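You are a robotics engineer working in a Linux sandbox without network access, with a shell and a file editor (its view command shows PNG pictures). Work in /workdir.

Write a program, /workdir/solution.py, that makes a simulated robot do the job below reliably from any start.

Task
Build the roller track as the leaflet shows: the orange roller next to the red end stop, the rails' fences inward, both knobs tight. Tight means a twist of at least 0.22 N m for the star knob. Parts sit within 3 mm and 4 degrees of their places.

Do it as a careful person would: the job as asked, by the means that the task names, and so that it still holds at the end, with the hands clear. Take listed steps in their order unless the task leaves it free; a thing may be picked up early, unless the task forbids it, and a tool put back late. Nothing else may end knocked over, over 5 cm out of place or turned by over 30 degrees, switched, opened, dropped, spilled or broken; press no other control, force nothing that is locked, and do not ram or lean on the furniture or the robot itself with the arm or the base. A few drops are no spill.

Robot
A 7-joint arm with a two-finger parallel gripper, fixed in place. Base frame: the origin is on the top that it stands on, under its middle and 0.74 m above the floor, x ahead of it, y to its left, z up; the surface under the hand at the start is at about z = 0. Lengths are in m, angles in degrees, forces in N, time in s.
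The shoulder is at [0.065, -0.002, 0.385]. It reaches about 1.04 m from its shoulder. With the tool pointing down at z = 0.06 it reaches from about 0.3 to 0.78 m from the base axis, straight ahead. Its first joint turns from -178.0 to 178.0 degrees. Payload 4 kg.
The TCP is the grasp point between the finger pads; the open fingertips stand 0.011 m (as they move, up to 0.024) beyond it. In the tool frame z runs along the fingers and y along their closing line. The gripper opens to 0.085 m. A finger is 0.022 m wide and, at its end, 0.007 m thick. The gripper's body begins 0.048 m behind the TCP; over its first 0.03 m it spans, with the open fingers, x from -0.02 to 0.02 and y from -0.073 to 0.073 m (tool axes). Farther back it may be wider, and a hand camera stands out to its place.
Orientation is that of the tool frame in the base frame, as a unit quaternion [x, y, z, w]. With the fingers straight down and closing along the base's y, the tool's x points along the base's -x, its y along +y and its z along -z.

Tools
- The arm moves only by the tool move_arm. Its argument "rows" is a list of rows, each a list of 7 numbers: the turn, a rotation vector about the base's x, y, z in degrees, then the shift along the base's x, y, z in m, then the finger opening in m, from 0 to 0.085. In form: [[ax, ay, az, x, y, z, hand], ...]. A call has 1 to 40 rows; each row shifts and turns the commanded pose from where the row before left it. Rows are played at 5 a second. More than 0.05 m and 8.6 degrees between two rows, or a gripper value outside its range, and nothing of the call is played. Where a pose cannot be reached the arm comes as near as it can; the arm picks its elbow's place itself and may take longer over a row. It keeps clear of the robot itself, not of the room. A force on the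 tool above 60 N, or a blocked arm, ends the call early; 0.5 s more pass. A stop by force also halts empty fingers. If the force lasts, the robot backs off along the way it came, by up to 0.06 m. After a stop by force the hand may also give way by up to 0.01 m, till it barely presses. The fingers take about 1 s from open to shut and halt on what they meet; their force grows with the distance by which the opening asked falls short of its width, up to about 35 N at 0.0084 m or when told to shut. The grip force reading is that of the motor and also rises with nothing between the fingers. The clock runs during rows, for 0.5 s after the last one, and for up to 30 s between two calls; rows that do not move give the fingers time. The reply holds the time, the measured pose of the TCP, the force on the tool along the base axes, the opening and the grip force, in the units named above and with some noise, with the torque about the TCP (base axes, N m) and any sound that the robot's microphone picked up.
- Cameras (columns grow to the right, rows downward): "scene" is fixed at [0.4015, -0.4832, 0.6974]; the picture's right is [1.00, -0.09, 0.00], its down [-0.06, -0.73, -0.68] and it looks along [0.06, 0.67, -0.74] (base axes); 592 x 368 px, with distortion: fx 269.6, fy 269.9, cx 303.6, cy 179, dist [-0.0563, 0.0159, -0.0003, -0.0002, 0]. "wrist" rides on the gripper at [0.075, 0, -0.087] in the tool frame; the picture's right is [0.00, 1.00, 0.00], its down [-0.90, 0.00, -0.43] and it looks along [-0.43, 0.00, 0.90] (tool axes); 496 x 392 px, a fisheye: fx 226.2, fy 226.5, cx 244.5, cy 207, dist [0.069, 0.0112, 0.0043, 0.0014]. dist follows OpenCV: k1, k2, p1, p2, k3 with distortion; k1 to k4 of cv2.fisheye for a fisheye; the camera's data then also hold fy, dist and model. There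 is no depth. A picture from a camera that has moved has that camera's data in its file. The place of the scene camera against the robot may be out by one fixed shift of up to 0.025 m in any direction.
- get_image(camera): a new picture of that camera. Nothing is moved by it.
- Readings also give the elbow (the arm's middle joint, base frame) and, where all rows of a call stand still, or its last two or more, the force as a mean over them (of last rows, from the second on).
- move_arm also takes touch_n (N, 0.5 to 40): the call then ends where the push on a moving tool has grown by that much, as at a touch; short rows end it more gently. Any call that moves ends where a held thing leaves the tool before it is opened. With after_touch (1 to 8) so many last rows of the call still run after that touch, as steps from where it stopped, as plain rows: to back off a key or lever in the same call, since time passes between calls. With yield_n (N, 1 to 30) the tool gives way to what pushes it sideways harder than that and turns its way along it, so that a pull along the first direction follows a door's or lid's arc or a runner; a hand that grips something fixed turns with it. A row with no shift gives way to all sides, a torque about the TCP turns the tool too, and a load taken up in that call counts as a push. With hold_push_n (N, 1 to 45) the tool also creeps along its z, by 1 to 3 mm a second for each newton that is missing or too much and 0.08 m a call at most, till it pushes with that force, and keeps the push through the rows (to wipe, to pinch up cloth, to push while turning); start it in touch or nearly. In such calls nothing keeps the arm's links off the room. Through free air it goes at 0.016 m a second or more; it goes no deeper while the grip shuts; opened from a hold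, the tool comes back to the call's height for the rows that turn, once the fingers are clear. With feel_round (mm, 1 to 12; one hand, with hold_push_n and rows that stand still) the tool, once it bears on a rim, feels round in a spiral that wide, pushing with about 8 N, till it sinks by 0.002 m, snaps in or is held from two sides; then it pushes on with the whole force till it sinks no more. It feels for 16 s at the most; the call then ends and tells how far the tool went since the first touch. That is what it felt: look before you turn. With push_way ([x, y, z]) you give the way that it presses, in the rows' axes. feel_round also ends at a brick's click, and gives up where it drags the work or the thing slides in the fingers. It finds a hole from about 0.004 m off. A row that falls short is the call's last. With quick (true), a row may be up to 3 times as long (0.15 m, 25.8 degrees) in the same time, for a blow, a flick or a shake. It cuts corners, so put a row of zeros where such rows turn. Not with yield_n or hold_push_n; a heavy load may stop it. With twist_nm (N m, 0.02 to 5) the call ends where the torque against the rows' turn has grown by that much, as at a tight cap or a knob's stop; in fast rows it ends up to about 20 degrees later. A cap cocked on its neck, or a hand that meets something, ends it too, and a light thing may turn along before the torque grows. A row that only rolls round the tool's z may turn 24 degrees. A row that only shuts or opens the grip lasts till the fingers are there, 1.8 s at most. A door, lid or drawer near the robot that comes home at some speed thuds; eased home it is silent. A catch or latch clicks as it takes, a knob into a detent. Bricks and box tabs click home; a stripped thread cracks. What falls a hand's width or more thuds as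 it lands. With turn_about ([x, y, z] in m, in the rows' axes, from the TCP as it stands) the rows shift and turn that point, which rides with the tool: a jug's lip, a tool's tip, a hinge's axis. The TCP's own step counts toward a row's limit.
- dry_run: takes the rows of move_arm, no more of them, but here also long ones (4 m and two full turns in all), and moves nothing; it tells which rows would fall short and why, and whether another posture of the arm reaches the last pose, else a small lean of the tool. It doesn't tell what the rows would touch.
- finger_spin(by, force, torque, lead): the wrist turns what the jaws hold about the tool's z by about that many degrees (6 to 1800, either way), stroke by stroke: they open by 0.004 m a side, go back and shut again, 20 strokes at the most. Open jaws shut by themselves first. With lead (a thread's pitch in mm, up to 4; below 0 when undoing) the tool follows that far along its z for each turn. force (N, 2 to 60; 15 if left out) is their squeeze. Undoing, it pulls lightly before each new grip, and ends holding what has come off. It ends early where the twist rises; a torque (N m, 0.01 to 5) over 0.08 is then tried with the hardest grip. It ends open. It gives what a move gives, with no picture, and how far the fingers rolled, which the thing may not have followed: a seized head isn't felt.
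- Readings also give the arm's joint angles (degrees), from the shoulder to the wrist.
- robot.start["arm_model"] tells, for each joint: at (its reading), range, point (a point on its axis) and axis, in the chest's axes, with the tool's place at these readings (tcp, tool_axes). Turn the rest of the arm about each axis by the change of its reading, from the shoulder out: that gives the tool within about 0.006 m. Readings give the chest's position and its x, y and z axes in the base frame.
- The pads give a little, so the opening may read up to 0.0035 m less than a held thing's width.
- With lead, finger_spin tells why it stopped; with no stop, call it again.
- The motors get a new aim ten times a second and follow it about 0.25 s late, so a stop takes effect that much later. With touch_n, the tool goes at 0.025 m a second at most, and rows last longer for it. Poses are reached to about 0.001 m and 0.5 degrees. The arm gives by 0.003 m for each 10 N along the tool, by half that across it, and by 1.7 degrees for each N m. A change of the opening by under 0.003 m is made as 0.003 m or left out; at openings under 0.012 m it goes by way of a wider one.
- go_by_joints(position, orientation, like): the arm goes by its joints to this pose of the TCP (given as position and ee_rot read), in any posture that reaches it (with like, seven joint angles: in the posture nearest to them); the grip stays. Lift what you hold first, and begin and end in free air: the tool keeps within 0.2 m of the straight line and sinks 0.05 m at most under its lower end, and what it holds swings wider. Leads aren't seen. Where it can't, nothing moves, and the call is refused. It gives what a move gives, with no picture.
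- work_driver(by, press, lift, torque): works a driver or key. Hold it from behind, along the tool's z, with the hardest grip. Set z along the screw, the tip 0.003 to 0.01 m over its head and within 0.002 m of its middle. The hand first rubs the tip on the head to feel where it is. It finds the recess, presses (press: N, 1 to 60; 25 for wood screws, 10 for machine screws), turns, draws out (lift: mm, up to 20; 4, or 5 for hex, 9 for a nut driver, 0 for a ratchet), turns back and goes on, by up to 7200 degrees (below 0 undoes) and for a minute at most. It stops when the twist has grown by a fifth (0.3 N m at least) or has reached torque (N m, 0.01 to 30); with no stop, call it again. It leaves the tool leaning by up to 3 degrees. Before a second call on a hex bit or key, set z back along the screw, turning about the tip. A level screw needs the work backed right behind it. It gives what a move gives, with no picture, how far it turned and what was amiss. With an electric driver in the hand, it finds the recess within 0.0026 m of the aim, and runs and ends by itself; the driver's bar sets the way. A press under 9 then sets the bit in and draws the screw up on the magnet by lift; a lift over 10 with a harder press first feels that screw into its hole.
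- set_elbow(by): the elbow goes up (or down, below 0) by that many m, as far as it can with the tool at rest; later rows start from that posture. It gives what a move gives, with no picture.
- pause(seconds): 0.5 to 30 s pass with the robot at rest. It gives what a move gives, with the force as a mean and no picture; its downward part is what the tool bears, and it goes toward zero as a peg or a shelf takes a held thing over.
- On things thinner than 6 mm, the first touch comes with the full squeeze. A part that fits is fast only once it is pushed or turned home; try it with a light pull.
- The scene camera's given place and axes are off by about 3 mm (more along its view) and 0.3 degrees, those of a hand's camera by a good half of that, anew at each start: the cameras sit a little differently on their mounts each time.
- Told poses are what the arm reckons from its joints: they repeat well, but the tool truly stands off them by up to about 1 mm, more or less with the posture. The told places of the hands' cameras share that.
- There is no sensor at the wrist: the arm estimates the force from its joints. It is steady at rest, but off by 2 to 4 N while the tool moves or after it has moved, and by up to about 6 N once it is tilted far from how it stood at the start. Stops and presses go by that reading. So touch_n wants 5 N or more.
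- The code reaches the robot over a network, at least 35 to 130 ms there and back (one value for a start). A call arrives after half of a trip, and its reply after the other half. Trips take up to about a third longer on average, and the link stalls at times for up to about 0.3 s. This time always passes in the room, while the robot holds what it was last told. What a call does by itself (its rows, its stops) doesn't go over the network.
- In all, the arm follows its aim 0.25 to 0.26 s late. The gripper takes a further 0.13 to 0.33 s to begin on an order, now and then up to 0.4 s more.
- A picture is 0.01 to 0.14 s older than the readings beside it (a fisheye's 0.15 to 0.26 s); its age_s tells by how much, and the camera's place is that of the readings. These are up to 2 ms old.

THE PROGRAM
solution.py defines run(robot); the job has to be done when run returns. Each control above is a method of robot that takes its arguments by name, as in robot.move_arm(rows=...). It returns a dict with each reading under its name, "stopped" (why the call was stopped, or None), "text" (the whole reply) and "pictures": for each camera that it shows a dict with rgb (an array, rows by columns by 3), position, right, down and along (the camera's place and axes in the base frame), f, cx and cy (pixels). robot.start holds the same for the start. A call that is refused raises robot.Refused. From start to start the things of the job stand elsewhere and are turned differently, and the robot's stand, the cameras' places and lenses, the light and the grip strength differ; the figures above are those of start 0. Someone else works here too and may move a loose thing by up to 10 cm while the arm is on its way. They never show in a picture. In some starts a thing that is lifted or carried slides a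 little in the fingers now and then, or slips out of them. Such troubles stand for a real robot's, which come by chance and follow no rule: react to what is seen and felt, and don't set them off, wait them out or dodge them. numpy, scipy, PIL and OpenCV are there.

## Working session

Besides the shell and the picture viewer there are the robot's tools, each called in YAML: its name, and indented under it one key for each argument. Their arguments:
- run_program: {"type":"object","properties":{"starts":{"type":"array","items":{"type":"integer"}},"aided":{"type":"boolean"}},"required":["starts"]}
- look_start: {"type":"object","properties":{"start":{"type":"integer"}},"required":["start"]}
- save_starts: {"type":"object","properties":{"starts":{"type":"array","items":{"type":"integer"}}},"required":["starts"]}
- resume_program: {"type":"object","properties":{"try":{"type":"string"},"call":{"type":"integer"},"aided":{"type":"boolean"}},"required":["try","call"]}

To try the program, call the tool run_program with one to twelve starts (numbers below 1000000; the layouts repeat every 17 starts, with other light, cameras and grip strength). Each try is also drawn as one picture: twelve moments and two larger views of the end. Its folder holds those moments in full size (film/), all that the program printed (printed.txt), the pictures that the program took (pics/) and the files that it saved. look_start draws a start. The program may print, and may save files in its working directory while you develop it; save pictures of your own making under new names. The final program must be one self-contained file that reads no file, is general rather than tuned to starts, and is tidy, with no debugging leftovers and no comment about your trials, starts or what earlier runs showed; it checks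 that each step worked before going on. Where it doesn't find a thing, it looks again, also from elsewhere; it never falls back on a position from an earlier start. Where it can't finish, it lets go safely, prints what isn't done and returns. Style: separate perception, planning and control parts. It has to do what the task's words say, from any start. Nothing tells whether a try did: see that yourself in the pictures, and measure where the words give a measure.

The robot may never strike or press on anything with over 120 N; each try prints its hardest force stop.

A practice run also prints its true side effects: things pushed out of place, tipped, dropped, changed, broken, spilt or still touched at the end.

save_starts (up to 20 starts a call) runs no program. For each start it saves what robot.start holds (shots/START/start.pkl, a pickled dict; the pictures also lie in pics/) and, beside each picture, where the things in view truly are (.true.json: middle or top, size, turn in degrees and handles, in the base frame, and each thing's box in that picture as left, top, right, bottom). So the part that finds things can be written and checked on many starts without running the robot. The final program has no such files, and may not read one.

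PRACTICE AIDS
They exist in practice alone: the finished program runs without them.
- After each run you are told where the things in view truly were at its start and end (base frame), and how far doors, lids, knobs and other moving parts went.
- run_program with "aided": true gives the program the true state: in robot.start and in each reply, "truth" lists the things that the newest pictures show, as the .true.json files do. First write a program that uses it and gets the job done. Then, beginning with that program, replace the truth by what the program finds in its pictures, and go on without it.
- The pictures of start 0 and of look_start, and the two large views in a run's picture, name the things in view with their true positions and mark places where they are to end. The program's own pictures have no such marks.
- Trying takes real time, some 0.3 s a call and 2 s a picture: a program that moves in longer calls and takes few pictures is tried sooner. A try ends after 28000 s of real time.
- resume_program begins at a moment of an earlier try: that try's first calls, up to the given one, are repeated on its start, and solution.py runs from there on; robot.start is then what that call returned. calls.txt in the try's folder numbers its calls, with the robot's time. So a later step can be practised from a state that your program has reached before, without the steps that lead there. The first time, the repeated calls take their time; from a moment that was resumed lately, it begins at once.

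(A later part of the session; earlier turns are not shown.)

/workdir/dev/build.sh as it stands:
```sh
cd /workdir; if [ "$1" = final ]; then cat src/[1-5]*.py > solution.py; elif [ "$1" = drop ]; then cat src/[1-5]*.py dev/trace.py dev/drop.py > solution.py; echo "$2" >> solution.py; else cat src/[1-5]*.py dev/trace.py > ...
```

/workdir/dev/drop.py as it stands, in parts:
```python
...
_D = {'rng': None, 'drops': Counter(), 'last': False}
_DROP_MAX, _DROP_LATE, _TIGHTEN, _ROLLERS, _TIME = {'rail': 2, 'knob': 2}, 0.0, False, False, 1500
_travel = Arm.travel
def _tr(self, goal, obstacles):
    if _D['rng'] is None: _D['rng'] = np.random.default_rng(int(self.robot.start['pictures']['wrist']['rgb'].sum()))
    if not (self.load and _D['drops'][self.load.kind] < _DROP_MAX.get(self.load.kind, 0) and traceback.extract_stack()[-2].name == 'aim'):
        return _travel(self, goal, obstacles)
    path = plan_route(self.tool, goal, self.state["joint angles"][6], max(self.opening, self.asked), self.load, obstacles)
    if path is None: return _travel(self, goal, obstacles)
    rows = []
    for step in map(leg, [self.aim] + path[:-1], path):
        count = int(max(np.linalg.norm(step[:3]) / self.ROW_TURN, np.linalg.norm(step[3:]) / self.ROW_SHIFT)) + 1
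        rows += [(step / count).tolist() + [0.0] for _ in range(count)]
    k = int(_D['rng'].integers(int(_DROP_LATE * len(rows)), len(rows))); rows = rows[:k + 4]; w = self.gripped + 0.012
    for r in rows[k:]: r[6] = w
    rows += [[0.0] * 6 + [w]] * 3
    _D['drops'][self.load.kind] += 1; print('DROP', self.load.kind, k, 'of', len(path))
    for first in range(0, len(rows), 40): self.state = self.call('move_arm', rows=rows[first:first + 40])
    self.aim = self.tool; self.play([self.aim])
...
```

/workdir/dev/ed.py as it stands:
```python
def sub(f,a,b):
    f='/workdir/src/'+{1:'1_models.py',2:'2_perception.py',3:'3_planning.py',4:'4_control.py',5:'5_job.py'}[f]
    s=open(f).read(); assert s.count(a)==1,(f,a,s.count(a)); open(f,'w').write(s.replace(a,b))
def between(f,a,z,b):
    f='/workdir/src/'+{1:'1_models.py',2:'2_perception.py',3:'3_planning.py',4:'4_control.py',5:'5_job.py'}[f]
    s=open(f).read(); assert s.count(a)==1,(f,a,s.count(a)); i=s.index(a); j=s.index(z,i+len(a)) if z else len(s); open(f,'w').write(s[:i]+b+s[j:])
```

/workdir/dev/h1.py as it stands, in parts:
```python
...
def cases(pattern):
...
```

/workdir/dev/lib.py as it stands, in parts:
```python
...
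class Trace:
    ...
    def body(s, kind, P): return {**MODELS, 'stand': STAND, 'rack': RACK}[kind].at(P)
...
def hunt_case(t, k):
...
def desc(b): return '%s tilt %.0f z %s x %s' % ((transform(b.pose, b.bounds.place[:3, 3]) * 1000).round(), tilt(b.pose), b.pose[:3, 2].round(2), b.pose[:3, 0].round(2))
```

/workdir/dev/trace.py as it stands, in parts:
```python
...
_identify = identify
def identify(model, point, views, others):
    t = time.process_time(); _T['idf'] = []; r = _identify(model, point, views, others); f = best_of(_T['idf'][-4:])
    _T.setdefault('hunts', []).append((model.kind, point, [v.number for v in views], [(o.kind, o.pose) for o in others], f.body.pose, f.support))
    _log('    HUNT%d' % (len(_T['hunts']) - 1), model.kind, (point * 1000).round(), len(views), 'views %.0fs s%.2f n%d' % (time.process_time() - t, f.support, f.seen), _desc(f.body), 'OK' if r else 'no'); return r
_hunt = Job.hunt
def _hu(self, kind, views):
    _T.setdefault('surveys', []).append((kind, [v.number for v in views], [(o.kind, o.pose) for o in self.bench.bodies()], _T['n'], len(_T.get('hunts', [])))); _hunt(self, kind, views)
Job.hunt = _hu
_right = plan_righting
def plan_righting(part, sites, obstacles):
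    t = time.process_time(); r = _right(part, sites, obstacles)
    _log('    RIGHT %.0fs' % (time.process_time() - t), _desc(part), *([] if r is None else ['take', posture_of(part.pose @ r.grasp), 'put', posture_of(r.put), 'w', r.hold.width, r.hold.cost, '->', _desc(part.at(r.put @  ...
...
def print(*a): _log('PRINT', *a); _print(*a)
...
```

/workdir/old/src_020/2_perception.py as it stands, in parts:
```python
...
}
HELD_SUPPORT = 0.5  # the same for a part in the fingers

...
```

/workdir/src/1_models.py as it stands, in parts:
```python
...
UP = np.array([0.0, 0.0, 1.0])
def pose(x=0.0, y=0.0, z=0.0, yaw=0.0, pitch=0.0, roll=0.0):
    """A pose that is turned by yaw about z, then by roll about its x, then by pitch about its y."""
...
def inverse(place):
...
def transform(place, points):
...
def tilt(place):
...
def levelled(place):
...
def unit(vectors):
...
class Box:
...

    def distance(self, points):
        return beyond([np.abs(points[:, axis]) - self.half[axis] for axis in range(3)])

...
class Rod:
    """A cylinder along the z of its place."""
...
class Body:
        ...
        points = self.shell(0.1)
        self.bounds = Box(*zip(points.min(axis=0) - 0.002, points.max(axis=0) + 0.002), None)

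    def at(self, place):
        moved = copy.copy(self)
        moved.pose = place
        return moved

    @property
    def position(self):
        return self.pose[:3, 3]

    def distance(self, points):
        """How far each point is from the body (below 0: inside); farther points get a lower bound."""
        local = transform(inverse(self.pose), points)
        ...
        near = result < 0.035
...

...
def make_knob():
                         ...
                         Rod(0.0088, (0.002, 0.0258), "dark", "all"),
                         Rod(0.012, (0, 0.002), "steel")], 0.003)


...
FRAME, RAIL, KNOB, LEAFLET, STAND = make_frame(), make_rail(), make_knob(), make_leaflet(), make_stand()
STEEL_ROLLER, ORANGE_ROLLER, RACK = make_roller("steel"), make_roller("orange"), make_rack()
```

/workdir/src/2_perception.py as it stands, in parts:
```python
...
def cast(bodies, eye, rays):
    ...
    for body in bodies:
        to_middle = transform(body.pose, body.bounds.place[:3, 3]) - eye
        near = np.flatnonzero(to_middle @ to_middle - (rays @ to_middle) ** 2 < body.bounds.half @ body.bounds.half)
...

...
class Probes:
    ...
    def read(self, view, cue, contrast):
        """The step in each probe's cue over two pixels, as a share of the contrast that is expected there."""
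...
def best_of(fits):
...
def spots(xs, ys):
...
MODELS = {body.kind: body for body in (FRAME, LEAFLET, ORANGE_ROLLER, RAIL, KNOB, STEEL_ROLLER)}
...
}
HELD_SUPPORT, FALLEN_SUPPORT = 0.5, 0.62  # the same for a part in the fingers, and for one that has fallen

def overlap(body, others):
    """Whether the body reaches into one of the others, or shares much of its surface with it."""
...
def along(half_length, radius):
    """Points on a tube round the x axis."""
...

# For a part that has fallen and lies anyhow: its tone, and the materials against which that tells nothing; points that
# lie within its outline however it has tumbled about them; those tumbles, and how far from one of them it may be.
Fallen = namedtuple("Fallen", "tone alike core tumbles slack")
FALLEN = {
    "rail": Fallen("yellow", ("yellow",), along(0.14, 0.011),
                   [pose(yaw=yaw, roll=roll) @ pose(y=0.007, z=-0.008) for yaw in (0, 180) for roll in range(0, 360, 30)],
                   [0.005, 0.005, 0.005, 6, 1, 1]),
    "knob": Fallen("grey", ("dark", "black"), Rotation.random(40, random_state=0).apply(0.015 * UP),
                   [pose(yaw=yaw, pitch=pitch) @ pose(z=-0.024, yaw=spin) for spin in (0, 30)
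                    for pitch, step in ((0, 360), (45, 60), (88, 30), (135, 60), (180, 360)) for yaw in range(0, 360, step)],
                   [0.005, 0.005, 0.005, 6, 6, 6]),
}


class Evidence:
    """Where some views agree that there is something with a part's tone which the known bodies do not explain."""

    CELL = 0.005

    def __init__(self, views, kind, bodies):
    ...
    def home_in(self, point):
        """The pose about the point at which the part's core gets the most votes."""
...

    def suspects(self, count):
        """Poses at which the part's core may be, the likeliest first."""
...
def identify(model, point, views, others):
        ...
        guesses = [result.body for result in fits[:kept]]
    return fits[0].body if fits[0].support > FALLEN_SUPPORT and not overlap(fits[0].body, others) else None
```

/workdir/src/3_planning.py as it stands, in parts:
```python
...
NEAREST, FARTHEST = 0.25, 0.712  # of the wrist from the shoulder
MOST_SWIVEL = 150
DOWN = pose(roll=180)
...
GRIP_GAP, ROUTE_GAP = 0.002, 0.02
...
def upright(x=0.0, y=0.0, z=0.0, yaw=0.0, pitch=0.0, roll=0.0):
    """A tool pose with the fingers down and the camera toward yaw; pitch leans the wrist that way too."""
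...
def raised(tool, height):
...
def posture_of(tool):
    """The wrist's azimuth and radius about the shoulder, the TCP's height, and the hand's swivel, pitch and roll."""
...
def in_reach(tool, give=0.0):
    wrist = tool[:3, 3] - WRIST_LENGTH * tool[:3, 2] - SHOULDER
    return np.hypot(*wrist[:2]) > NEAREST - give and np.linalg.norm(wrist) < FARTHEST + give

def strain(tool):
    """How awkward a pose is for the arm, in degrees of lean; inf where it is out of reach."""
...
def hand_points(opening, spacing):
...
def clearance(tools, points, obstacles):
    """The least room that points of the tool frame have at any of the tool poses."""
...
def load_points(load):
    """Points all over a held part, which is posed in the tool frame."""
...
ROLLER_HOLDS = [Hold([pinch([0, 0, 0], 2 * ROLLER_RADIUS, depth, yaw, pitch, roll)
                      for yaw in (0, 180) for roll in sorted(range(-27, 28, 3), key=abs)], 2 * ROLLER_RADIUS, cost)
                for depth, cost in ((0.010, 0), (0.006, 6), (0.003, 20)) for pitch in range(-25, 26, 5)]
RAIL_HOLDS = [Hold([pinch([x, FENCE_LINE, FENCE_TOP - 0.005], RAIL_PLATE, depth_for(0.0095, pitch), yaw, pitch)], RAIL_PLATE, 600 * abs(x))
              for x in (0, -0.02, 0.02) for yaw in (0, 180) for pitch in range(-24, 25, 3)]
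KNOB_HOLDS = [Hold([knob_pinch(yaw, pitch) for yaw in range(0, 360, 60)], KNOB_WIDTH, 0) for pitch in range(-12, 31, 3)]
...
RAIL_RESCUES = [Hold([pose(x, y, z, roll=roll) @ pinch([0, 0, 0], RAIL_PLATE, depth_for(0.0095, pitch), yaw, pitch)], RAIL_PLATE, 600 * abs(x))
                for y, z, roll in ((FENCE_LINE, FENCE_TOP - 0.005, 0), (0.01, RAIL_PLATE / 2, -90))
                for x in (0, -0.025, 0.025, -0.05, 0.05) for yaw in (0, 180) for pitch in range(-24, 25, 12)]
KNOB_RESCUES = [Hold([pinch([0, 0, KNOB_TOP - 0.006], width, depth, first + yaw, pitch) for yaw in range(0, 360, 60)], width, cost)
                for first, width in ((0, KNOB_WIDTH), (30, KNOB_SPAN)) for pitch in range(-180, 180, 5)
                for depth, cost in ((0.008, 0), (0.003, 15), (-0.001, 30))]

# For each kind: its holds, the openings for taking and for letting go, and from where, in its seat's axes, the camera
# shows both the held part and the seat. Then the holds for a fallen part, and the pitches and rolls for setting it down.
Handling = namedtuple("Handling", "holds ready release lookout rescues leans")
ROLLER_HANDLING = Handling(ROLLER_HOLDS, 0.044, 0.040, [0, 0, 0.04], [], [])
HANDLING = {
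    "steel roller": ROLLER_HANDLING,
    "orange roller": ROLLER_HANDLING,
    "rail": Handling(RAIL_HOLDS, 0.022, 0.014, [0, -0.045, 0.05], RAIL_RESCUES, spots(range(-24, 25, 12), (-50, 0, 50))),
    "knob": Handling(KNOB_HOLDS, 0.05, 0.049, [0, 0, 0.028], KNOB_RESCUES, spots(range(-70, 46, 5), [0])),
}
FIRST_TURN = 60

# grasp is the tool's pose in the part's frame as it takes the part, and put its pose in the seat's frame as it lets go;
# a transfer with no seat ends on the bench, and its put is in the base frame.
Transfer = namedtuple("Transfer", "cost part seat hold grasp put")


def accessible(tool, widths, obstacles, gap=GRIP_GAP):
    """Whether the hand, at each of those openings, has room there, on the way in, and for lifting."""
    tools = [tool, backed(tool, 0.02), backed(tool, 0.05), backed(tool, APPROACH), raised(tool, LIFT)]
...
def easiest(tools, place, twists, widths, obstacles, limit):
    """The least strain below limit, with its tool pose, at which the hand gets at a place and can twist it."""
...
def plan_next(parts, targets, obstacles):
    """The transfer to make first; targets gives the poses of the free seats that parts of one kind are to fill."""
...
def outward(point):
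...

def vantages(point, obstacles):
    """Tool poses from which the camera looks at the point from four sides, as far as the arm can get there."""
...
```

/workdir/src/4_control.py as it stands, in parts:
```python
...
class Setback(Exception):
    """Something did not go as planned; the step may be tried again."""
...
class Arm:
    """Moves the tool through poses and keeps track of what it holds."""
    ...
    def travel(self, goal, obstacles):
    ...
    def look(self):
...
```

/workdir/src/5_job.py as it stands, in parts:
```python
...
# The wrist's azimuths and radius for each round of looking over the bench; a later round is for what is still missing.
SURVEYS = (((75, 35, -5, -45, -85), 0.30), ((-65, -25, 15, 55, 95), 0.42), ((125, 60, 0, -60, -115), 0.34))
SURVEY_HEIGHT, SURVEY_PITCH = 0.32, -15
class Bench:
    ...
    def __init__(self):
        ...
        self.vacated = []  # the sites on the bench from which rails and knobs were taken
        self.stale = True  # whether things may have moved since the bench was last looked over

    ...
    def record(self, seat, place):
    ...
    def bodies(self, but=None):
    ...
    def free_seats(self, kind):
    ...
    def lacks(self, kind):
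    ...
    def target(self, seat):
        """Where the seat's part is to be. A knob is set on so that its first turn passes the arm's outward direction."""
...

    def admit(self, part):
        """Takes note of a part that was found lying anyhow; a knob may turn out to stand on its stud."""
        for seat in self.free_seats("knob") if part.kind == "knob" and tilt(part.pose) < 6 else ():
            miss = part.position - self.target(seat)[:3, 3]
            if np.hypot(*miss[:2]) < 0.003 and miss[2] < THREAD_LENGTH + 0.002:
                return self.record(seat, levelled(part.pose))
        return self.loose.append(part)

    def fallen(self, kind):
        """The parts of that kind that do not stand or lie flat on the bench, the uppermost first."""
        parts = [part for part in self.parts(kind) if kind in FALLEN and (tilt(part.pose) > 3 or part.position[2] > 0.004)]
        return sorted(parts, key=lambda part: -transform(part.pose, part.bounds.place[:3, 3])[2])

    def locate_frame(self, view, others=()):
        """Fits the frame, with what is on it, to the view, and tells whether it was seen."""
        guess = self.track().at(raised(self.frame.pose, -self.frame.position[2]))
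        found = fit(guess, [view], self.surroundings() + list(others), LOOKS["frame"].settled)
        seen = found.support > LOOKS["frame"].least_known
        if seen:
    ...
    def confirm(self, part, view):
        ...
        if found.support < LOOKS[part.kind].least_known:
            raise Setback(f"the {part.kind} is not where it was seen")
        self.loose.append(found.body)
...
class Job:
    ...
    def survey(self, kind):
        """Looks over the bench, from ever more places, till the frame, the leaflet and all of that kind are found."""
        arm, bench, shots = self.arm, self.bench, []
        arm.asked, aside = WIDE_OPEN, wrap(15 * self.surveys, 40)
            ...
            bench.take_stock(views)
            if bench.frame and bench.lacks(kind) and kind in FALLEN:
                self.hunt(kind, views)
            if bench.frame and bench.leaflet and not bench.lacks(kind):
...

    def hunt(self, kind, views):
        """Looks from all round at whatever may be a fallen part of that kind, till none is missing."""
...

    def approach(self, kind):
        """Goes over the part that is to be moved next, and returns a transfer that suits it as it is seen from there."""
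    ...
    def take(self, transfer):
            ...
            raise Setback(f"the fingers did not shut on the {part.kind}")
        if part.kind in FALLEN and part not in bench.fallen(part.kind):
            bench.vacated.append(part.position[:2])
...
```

View /workdir/m1.png

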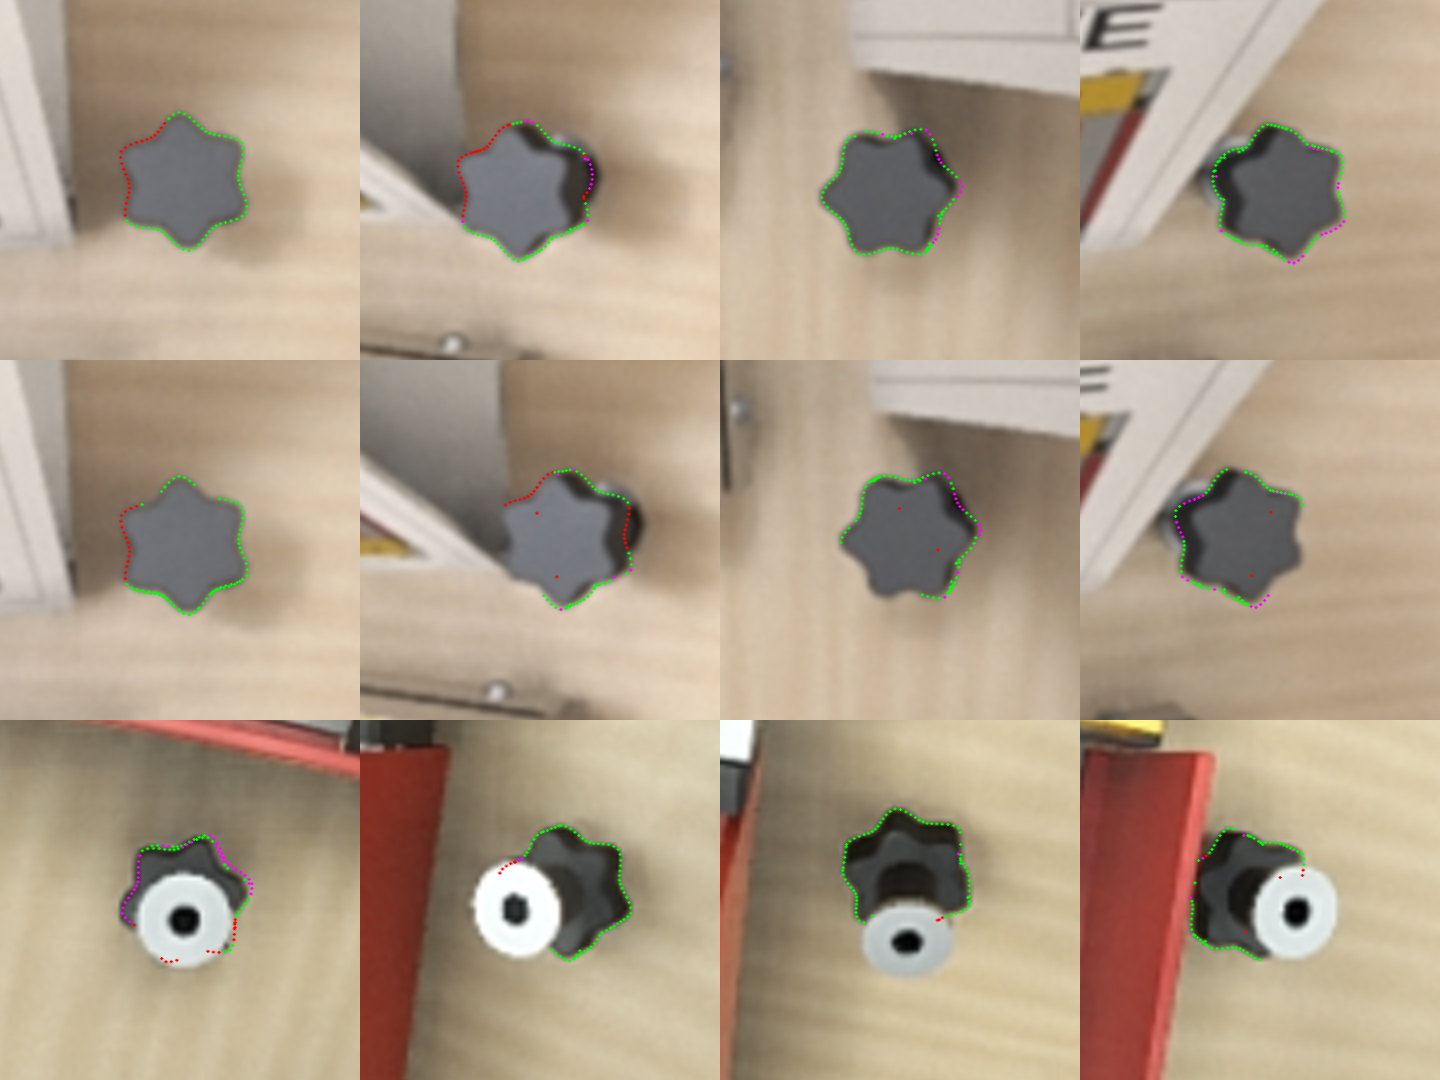

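```bash
cd /workdir && cp -r src old/src_021 && python3 - <<'E'
exec(open('dev/ed.py').read())
sub(1,'''                         Rod(0.012, (0, 0.002), "steel")], 0.003)''','''                         Rod(0.012, (0, 0.002), "steel"),
                         Rod(0.004, (-1e-5, 0), "black", "all")], 0.003)''')
E
cat > dev/h3.py <<'E'
exec(open('/workdir/dev/h1.py').read().split("if __name__")[0])
_f=fit; L=[]
def fit(*a,**k): r=_f(*a,**k); L.append(r); return r
for run,t,k,th in cases(sys.argv[1]):
    m,p,V,O,b=hunt_case(t,k)
    if m.kind not in sys.argv[2] or (th is None and len(sys.argv)<4): continue
    t0=time.time(); r=identify(m,p,V,O); f=best_of(L[-4:]); print(run,k,m.kind,len(V),'%.0fs %.2f->%.2f'%(time.time()-t0,t.d['hunts'][k][5],f.support),desc(r or f.body)[:28],'OK' if r else 'no','|',th and (th['centre'],th['tilt']), flush=True)
E
python3 dev/h3.py '020*' knob
```

```text
020_start0 2 knob 3 12s 0.78->0.81 [279.  88.  35.] tilt 179 z  OK | ([0.278, 0.09, 0.036], 180)
020_start1 1 knob 4 9s 0.73->0.72 [454. -11.  19.] tilt 4 z [0 OK | ([0.455, -0.011, 0.02], 0)
020_start1 2 knob 4 15s 0.71->0.71 [418.  44.  23.] tilt 78 z [ OK | ([0.419, 0.044, 0.023], 79)
020_start2 3 knob 4 12s 0.74->0.79 [327.  56.  20.] tilt 180 z  OK | ([0.327, 0.055, 0.02], 180)
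020_start2 4 knob 4 12s 0.73->0.76 [327.  56.  20.] tilt 180 z  OK | ([0.327, 0.055, 0.02], 180)
020_start2 6 knob 4 8s 0.87->0.79 [ 286. -209.   14.] tilt 80  OK | ([0.284, -0.209, 0.015], 80)
020_start2 7 knob 4 8s 0.88->0.83 [ 473. -121.   17.] tilt 91  OK | ([0.472, -0.122, 0.016], 90)
020_start2 8 knob 4 8s 0.88->0.80 [ 285. -209.   15.] tilt 80  OK | ([0.284, -0.209, 0.015], 80)
020_start2 10 knob 4 8s 0.88->0.83 [ 285. -209.   15.] tilt 80  OK | ([0.284, -0.209, 0.015], 80)
020_start3 3 knob 4 9s 0.72->0.72 [325. -33.  13.] tilt 86 z [ OK | ([0.327, -0.034, 0.016], 90)
020_start3 4 knob 3 6s 0.88->0.89 [303. -65.  21.] tilt 180 z  OK | ([0.302, -0.065, 0.02], 180)
020_start3 7 knob 4 8s 0.84->0.79 [367. -67.  15.] tilt 81 z [ OK | ([0.366, -0.067, 0.015], 81)
020_start9 0 knob 4 8s 0.79->0.73 [ 315. -319.   20.] tilt 180 OK | ([0.314, -0.32, 0.02], 180)
020_start9 2 knob 4 8s 0.86->0.78 [ 365. -356.   15.] tilt 91  OK | ([0.364, -0.358, 0.016], 90)
020_start9 13 knob 4 9s 0.80->0.78 [ 352. -191.   15.] tilt 81  OK | ([0.352, -0.192, 0.015], 80)
```

```bash
cd /workdir && python3 - <<'E'
exec(open('dev/ed.py').read())
sub(1,'''    def distance(self, points):
        """How far each point is from the body''','''    @property
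    def middle(self):
        return transform(self.pose, self.bounds.place[:3, 3])

    def distance(self, points):
        """How far each point is from the body''')
sub(2,"to_middle = transform(body.pose, body.bounds.place[:3, 3]) - eye","to_middle = body.middle - eye")
sub(2,"HELD_SUPPORT, FALLEN_SUPPORT = 0.5, 0.62  # the same for a part in the fingers, and for one that has fallen","HELD_SUPPORT = 0.5  # the same for a part in the fingers")
between(2,"# For a part that has fallen and lies anyhow","class Evidence",'''# For a part that has fallen and lies anyhow: its tone, and the materials against which that tells nothing; points that
# lie within its outline however it has tumbled about them; those tumbles, how far from one of them it may be, and the
# least support that counts as seen.
Fallen = namedtuple("Fallen", "tone alike core tumbles slack least")
ROLLER_TUMBLES = [pose(x) for x in (-0.012, 0, 0.012)], [0.005, 0.005, 0.005, 0.01, 2, 2]
FALLEN = {
    "steel roller": Fallen("grey", ("dark", "black", "steel"), along(0.075, 0.012), *ROLLER_TUMBLES, 0.42),
    "orange roller": Fallen("orange", (), along(0.075, 0.012), *ROLLER_TUMBLES, 0.5),
    "rail": Fallen("yellow", ("yellow",), along(0.14, 0.011),
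                   [pose(yaw=yaw, roll=roll) @ pose(y=0.007, z=-0.008) for yaw in (0, 180) for roll in range(0, 360, 30)],
                   [0.005, 0.005, 0.005, 6, 1, 1], 0.68),
    "knob": Fallen("grey", ("dark", "black"), Rotation.random(40, random_state=0).apply(0.015 * UP),
                   [pose(yaw=yaw, pitch=pitch) @ pose(z=-0.024, yaw=spin) for spin in (0, 30)
                    for pitch, step in ((0, 360), (45, 60), (88, 30), (135, 60), (180, 360)) for yaw in range(0, 360, step)],
                   [0.005, 0.005, 0.005, 6, 6, 6], 0.55),
}


''')
between(2,"    def suspects(self, count):","def identify",'''    def suspects(self, count, cleared):
        """Points about which the part may lie, the likeliest first, but none at the points that are cleared."""
        cells = np.moveaxis(np.mgrid[-0.1:0.8:self.CELL, -0.76:0.76:self.CELL], 0, -1)
        heights = np.arange(0.008, 0.1, 0.008)
        votes = np.array([self.votes(np.dstack([cells, np.full(cells.shape[:2], height)])) for height in heights])
        middle, inner, outer = (ndimage.uniform_filter(votes, (2, width, width)) for width in (5, 9, 15))
        merit = middle - (outer * 15 ** 2 - inner * 9 ** 2) / (15 ** 2 - 9 ** 2)
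        merit *= (np.linalg.norm(cells, axis=-1) < 0.76) & ((cells[..., 0] > 0.11) | (np.abs(cells[..., 1] - 0.04) > 0.23))
        for _ in range(count):
            for point in cleared:
                merit[:, np.linalg.norm(cells - point[:2], axis=-1) < 0.03] = 0
            if merit.max() > 0.2:
                level, *cell = np.unravel_index(merit.argmax(), merit.shape)
                peak = np.r_[cells[tuple(cell)], heights[level]]
                place = self.home_in(peak)
                yield place[:3, 3]
                cleared = [peak, *transform(place, self.fallen.core)]


''')
sub(2,'''    return fits[0].body if fits[0].support > FALLEN_SUPPORT and not overlap(fits[0].body, others) else None''',
'''    part = guesses[0]
    if fits[0].support < fallen.least or overlap(part, others):
        return None
    return part.at(levelled(part.pose)) if tilt(part.pose) < 8 and part.position[2] < 0.003 else part''')
sub(3,'''    return np.hypot(*wrist[:2]) > NEAREST - give and np.linalg.norm(wrist) < FARTHEST + give''',
'''    radius = np.hypot(*wrist[:2])
    return radius > NEAREST - give and np.linalg.norm(wrist) < FARTHEST + give and wrist[0] > REARMOST * radius - give''')
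sub(3,'''MOST_SWIVEL = 150''','''REARMOST = np.cos(np.radians(125))  # of the wrist's azimuth
MOST_SWIVEL = 150''')
between(3,"# For each kind: its holds, the openings","FIRST_TURN = 60",'''# For each kind: its holds, the openings for taking and for letting go, and from where, in its seat's axes, the camera
# shows both the held part and the seat.
Handling = namedtuple("Handling", "holds ready release lookout")
ROLLER_HANDLING = Handling(ROLLER_HOLDS, 0.044, 0.040, [0, 0, 0.04])
HANDLING = {
    "steel roller": ROLLER_HANDLING,
    "orange roller": ROLLER_HANDLING,
    "rail": Handling(RAIL_HOLDS, 0.022, 0.014, [0, -0.045, 0.05]),
    "knob": Handling(KNOB_HOLDS, 0.05, 0.049, [0, 0, 0.028]),
}

# For a kind that has an upper side: the holds for a fallen part, the hand's pitches and rolls for setting it down, and
# the tilt from which it still settles upright.
Righting = namedtuple("Righting", "holds leans steady")
RIGHTING = {
    "rail": Righting(RAIL_RESCUES, spots(range(-24, 25, 12), (-42, 0, 42)), 55),
    "knob": Righting(KNOB_RESCUES, spots(range(-70, 46, 5), [0]), 12),
}
''')
between(3,"def plan_righting(","def vantages",'''def unrest(part):
    """What it costs to let go of a part that is posed so on the bench: it should settle upright, or else on its side."""
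    angle, lengthwise = tilt(part.pose), abs(part.pose[2, 0]) * part.bounds.half[0]
    if angle < RIGHTING[part.kind].steady:
        return 3 * angle + 3000 * lengthwise
    return 400 + abs(angle - 85) if 72 < angle < 112 else np.inf


def plan_righting(part, sites, obstacles):
    """The transfer to one of those sites on the bench that leaves a fallen part most nearly upright; None if there is none."""
    handling, options = HANDLING[part.kind], []
    for hold in RIGHTING[part.kind].holds:
        taking, grasp = easiest(hold.tools, part.pose, (0,), (hold.width, handling.ready), obstacles, 60)
        for pitch, roll in RIGHTING[part.kind].leans if grasp is not None else ():
            tool = upright(pitch=pitch, roll=roll) @ pose(*-inverse(grasp)[:3, 3])
            cost = hold.cost + taking + 0.8 * np.hypot(pitch, roll) + unrest(part.at(tool @ inverse(grasp)))
            if cost < np.inf:
                options.append((cost, hold, grasp, tool))
    for cost, hold, grasp, tool in sorted(options, key=lambda option: option[0]):
        load, widths = load_points(part.at(inverse(grasp))), (hold.width, handling.release)
        tool = raised(tool, -transform(tool, load)[:, 2].min())
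        if clearance([tool], hand_points(handling.release, 0.006), []) > GRIP_GAP:
            # A part that is left on its side is easiest to take again with its top pointing away from the robot.
            puts = [pose(*site, 0, outward(site) + yaw) @ tool for site in sites for yaw in range(-150, 151, 30)]
            for put in sorted(puts, key=lambda put: strain(put) - 30 * (put @ inverse(grasp))[:2, 2] @ unit(put[:2, 3])):
                if strain(put) < np.inf and clearance([raised(put, 0.03)], load, obstacles) > 0.025 and accessible(put, widths, obstacles):
                    return Transfer(cost, part, None, hold, grasp, put)
    return None


''')
sub(5,"((125, 60, 0, -60, -115), 0.34))","((100, 50, 0, -50, -100), 0.34))")
sub(5,'''        self.stale = True  # whether''','''        self.doubted = []  # the points at which a close look did not bear out a part
        self.stale = True  # whether''')
between(5,"    def admit(self, part):","    def locate_frame",'''    def admit(self, part):
        """Takes note of a part that was found lying anyhow; a knob may turn out to stand on its stud."""
        studs = self.free_seats("knob") if part.kind == "knob" and tilt(part.pose) < 6 else []
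        under = [seat for seat in studs if (np.abs(part.position - self.target(seat)[:3, 3]) < [0.003, 0.003, 0.0095]).all()]
        if under:
            self.record(under[0], levelled(part.pose))
        else:
            self.loose.append(part)

    def fallen(self, kind):
        """The parts of that kind that do not stand or lie flat on the bench, the uppermost first."""
        parts = [part for part in self.parts(kind) if tilt(part.pose) > 3 or part.middle[2] - part.bounds.half[2] > 0.004]
        return sorted(parts, key=lambda part: -part.middle[2])

    def doubtful(self, kind):
        return [part for part in self.parts(kind) if any(np.linalg.norm(part.middle - point) < 0.02 for point in self.doubted)]

''')
sub(5,'''            raise Setback(f"the {part.kind} is not where it was seen")''','''            self.doubted.append(part.middle)
            raise Setback(f"the {part.kind} is not where it was seen")''')
sub(5,"arm, bench, shots = self.arm, self.bench, []","arm, bench, shots, cleared = self.arm, self.bench, [], []")
sub(5,'''            if bench.frame and bench.lacks(kind) and kind in FALLEN:
                self.hunt(kind, views)''','''            if bench.frame:
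                cleared += self.hunt(kind, views, cleared)''')
between(5,"    def hunt(self, kind, views):","    def approach",'''    def examine(self, kind, point):
        """Looks from all round at what lies about the point, and tells whether it is a part of that kind."""
        arm, bench, views = self.arm, self.bench, []
        for tool in vantages(point, bench.bodies()):
            with suppress(Setback):
                arm.travel(tool, bench.bodies())
                views.append(arm.look())
        part = identify(MODELS[kind], point, views, bench.bodies()) if len(views) > 1 else None
        if part:
            bench.admit(part)
        return part is not None

    def hunt(self, kind, views, cleared):
        """Examines what may be a fallen part of that kind till none is missing, and returns the points that held none."""
        bench, empty = self.bench, []
        for part in bench.doubtful(kind):
            bench.loose.remove(part)
            self.examine(kind, part.middle)
        bench.doubted = []
        for point in Evidence(views, kind, bench.bodies()).suspects(4, cleared) if bench.lacks(kind) else ():
            if not self.examine(kind, point):
                empty.append(point)
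            elif not bench.lacks(kind):
                break
        return empty

    def plan(self, kind):
        """The transfer to make next. A fallen part comes first, since it may lie in the way of the others."""
        bench = self.bench
        targets = {seat: bench.target(seat) for seat in bench.free_seats(kind)}
        for part in bench.fallen(kind):
            transfer = plan_next([part], targets, bench.bodies()) if tilt(part.pose) < 30 else None
            if transfer is None and kind in RIGHTING:
                transfer = plan_righting(part, bench.vacated, bench.bodies(but=part))
            if transfer:
                return transfer
        return plan_next([part for part in bench.parts(kind) if part not in bench.fallen(kind)], targets, bench.bodies())

''')
sub(5,"if part.kind in FALLEN and part not in bench.fallen(part.kind):","if part.kind in RIGHTING and part not in bench.fallen(part.kind):")
s=open('dev/trace.py').read()
s=s.replace("def _hu(self, kind, views):","def _hu(self, kind, views, cleared):").replace("; _hunt(self, kind, views)","; return _hunt(self, kind, views, cleared)")
open('dev/trace.py','w').write(s)
E
cat dev/p1.py; python3 - <<'E'
exec(open('/workdir/dev/lib.py').read())
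for m in (STEEL_ROLLER.at(pose(z=.019)), RAIL, KNOB): print(m.kind, m.middle[2]-m.bounds.half[2])
E
```

```text
exec(open('dev/lib.py').read())
def bench_of(i):
    T=truth(i); b=Bench(); x,y,a=T['frame'][0]; b.frame=FRAME.at(pose(x,y,0,a)); x,y,a=T['leaflet'][0]; b.leaflet=LEAFLET.at(pose(x,y,0,a))
    for k in HANDLING:
        for x,y,a in T[k]:
            b.loose.append(MODELS[k].at(pose(x,y,.019 if 'roller' in k else 0,a)@(pose(y=.00375) if k=='rail' else np.eye(4))))
    return b
def P(t): p=posture_of(t); return '(r%.2f s%d p%d r%d)'%(p[1],p[3],round(p[4]),round(p[5]))
if __name__=='__main__':
  for i in map(int,sys.argv[1:]) if len(sys.argv)>1 else range(17):
    b=bench_of(i); t0=time.time(); here=tool_in([-85,.3,.32,0,-15,0]); out=[]
    for s in SEATS:
        k=s.kind; tr=plan_next(b.parts(k),{q:b.target(q) for q in b.free_seats(k)},b.bodies())
        if tr is None: out.append(k+' NONE'); break
        take=tr.part.pose@tr.grasp; put=b.target(tr.seat)@tr.put; H=HANDLING[k]
        r1=plan_route(here,backed(take,APPROACH),posture_of(here)[3],H.ready,None,b.bodies()); b.loose.remove(tr.part)
        lo=b.target(tr.seat)@pose(*H.lookout)@tr.put
        r2=plan_route(raised(take,LIFT),lo,posture_of(take)[3],H.width,tr.part.at(tr.held),b.bodies())
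        o=f'{k[:2]} {P(take)}{P(put)} z'+('%.2f'%r1[0][2,3] if r1 else 'NOROUTE')+'/'+('%.2f'%r2[0][2,3] if r2 else 'NOROUTE')
        if k=='rail': o+=' x%.2f'%tr.grasp[0,3]
        b.fitted[tr.seat]=inverse(b.frame.pose)@b.target(tr.seat); here=backed(put,.07)
        if k=='knob':
            st=plan_strokes(b.target(tr.seat)[:3,3],b.bodies(but=tr.seat)); o+=' st p%d %d'%(st.pitch,st.start-st.end) if st else ' NOSTROKE'
        if k!='steel roller' or s==SEATS[3] or 'NO' in o: out.append(o)
    print(i,'%.0fs'%(time.time()-t0),' | '.join(out),flush=True)
steel roller 0.0019999999999999844
rail -0.0020100000000000014
knob -0.002009999999999998
```

```bash
cd /workdir && sed -i 's/H.width,tr.part.at(tr.held)/tr.hold.width,tr.part.at(inverse(tr.hold.tools[0]))/; s/tr.part.at(inverse(tr.hold.tools\[0\]))/tr.part.at(inverse(tr.grasp))/' dev/p1.py && (python3 dev/p1.py 0 1 2 3 4 5 6 7 8 > /tmp/a.txt & python3 dev/p1.py 9 10 11 12 13 14 15 16 > /tmp/b.txt; wait; cat /tmp/a.txt /tmp/b.txt | grep -c .; grep -c "NO" /tmp/a.txt /tmp/b.txt; head -c 900 /tmp/a.txt)
cat > dev/r1.py <<'E'
exec(open('/workdir/dev/h1.py').read().split("if __name__")[0])
for run,t,k,th in cases('020*'):
    m,p,V,O,b=hunt_case(t,k)
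    if th is None or t.d['hunts'][k][5]<.7 or tilt(b.pose)<30: continue
    sites=[np.array(x['centre'][:2]) for n,T in t.d['truth'][:12] for x in T if x['name']=='guide rail']; sites=list(np.unique(np.round(sites,2),axis=0))
    t0=time.time(); r=plan_righting(b,sites,O)
    print(run,k,m.kind,'%.0fs'%(time.time()-t0),desc(b)[:50],*([] if r is None else ['take',posture_of(b.pose@r.grasp)[3:].round(),'put',posture_of(r.put)[3:].round(),r.hold.cost,'->',desc(b.at(r.put@inverse(r.grasp)))]))
E
python3 dev/r1.py
```

```text
17
/tmp/a.txt:0
/tmp/b.txt:0
0 3s st (r0.59 s-62 p0 r0)(r0.31 s-29 p0 r0) z0.13/0.12 | or (r0.64 s-65 p0 r0)(r0.31 s-28 p0 r-9) z0.13/0.12 | ra (r0.36 s23 p0 r0)(r0.28 s43 p0 r0) z0.13/0.16 x0.00 | ra (r0.26 s4 p6 r0)(r0.39 s-115 p6 r0) z0.15/0.16 x0.00 | kn (r0.45 s20 p0 r0)(r0.26 s30 p0 r0) z0.15/0.16 st p0 240 | kn (r0.35 s-17 p0 r0)(r0.42 s30 p0 r0) z0.17/0.16 st p0 240
1 5s st (r0.52 s-65 p0 r0)(r0.25 s-28 p0 r-3) z0.13/0.12 | or (r0.59 s-64 p5 r0)(r0.27 s-21 p5 r-9) z0.13/0.12 | ra (r0.35 s28 p12 r0)(r0.26 s32 p12 r0) z0.13/0.16 x0.00 | ra (r0.25 s22 p0 r0)(r0.34 s-116 p0 r0) z0.15/0.16 x0.00 | kn (r0.57 s-11 p12 r0)(r0.25 s22 p12 r0) z0.24/0.22 st p18 120 | kn (r0.38 s4 p0 r0)(r0.36 s30 p0 r0) z0.17/0.16 st p0 240
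2 3s st (r0.62 s-69 p0 r0)(r0.30 s-42 p0 r0) z0.13/0.12 | or (r0.67 s-70 p0 r0)(r0.30 s-41 p0 r-9) z0.13/0.12 | ra (r0.31 s-8 p0 r0)(r0.29 s29 p0 r0) z0.13/0.16 x0.00 | ra (r0.26 s10 p3 r0)(r0.38 s-020_start0 2 knob 2s [279.  89.  36.] tilt 177 z [ 0.04 -0.03 -1.  ] x 
020_start1 1 knob 2s [455. -10.  46.] tilt 178 z [-0.04 -0.01 -1.  ] x  take [-104.   14.   -2.] put [115. -65.   0.] 0 -> [ 317. -152.   22.] tilt 100 z [ 0.88  0.44 -0.17] x [-0.16 -0.08 -0.98]
020_start1 2 knob 1s [418.  44.  23.] tilt 78 z [0.97 0.1  0.2 ] x [ 0.
020_start2 0 rail 1s [270. 218.  60.] tilt 85 z [ 0.96 -0.28  0.09] x [ take [12. 29. -5.] put [-27.  12. -42.] 30.0 -> [372.  38.  22.] tilt 48 z [ 0.12 -0.73  0.67] x [ 0.99  0.16 -0.  ]
020_start2 1 rail 1s [361.  32.  20.] tilt 76 z [-0.33 -0.91  0.24] x [ take [-30.  12. -14.] put [-27.  12. -42.] 30.0 -> [372.  38.  22.] tilt 48 z [ 0.12 -0.73  0.67] x [ 0.99  0.16 -0.  ]
020_start2 2 rail 0s [360.  22.  18.] tilt 90 z [-0.14 -0.99  0.  ] x [ take [-10.  12.  -0.] put [-27.  12. -42.] 30.0 -> [372.  38.  22.] tilt 48 z [ 0.12 -0.73  0.67] x [ 0.99  0.16 -0.  ]
020_start2 3 knob 1s [326.  56.  20.] tilt 175 z [ 0.09 -0.02 -1.  ] x 
020_start2 4 knob 2s [327.  56.  20.] tilt 179 z [ 0.    0.02 -1.  ] x  take [67.  4.  0.] put [126. -65.   0.] 30 -> [310.  -5.  24.] tilt 110 z [ 0.54  0.77 -0.34] x [-0.2  -0.28 -0.94]
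020_start2 6 knob 1s [ 286. -209.   14.] tilt 80 z [-0.34  0.93  0.17]  take [150.   5.  -1.] put [131. -70.   0.] 0 -> [301. -19.  20.] tilt 5 z [0.05 0.07 1.  ] x [ 0.9   0.42 -0.08]
020_start2 7 knob 1s [ 473. -121.   17.] tilt 91 z [ 0.4  -0.92 -0.03]  take [-38.  21.   1.] put [119. -70.   0.] 15 -> [370.  50.  19.] tilt 0 z [-0. -0.  1.] x [-0.16  0.99  0.  ]
020_start2 8 knob 1s [ 285. -209.   15.] tilt 80 z [-0.34  0.93  0.17]  take [150.   5.  -2.] put [118. -70.   0.] 0 -> [371.  52.  20.] tilt 5 z [0.03 0.08 1.  ] x [ 0.77  0.63 -0.08]
020_start2 10 knob 1s [ 285. -209.   15.] tilt 80 z [-0.34  0.92  0.17]  take [-25.   5.   1.] put [125.   0.  -0.] 0 -> [382.  35.  16.] tilt 85 z [ 0.63 -0.77  0.09] x [-0.34 -0.37 -0.86]
020_start3 3 knob 1s [325. -33.  13.] tilt 85 z [-0.94  0.34  0.08] x [ take [-14.  -0.   0.] put [-126.    0.   -0.] 0 -> [295. -78.  16.] tilt 85 z [0.79 0.61 0.09] x [ 0.37 -0.35 -0.86]
020_start3 4 knob 1s [303. -65.  21.] tilt 177 z [-0.04  0.01 -1.  ] x  take [ 2. 13.  0.] put [139. -65.   0.] 30 -> [287. -73.  21.] tilt 105 z [ 0.37  0.89 -0.26] x [ 0.38 -0.4  -0.84]
020_start3 7 knob 2s [367. -67.  15.] tilt 81 z [0.7  0.7  0.16] x [-0. take [48. 11.  1.] put [119. -70.  -0.] 0 -> [370.  -0.  19.] tilt 0 z [-0. -0.  1.] x [-0.  1.  0.]
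020_start9 0 knob 1s [ 315. -318.   20.] tilt 175 z [ 0.05 -0.07 -1.  ] take [-3. 10.  0.] put [104. -65.   0.] 30 -> [ 406. -181.   22.] tilt 100 z [ 0.85  0.49 -0.17] x [-0.15 -0.09 -0.98]
020_start9 2 knob 1s [ 365. -357.   15.] tilt 91 z [-0.17 -0.99 -0.01]  take [-40.  21.  -1.] put [110. -70.   0.] 15 -> [ 390. -190.   19.] tilt 0 z [-0. -0.  1.] x [0.5  0.87 0.  ]
020_start9 13 knob 1s [ 352. -191.   15.] tilt 81 z [0.94 0.29 0.15] x [ take [42. 11.  0.] put [109. -70.   0.] 0 -> [ 390. -190.   19.] tilt 0 z [0. 0. 1.] x [ 1.  0. -0.]
```

```bash
cd /workdir && python3 - <<'E'
s=open('dev/drop.py').read()
s=s.replace('''    if not (self.load and _D['drops'][self.load.kind] < _DROP_MAX.get(self.load.kind, 0) and traceback.extract_stack()[-2].name == 'aim'):
        return _travel(self, goal, obstacles)
''','''    if not (self.load and _D['drops'][self.load.kind] < _DROP_MAX.get(self.load.kind, 0) and traceback.extract_stack()[-2].name == 'aim' and self.tool[2, 3] < 0.2
            and np.linalg.norm(self.tool[:2, 3] - goal[:2, 3]) > 0.08 and _D['rng'].random() < _DROP_P.get(self.load.kind, 1)):
        return _travel(self, goal, obstacles)
''').replace("_travel = Arm.travel","_DROP_P = {}\n_travel = Arm.travel")
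open('dev/drop.py','w').write(s)
E
sh dev/build.sh drop "_ROLLERS=True; _DROP_MAX={'steel roller':1,'orange roller':1,'rail':1,'knob':1}; _DROP_P={'steel roller':.2,'orange roller':.4,'rail':.6,'knob':.7}; _DROP_LATE=0.3; _TIME=1500"
```

```text
1941 solution.py
```

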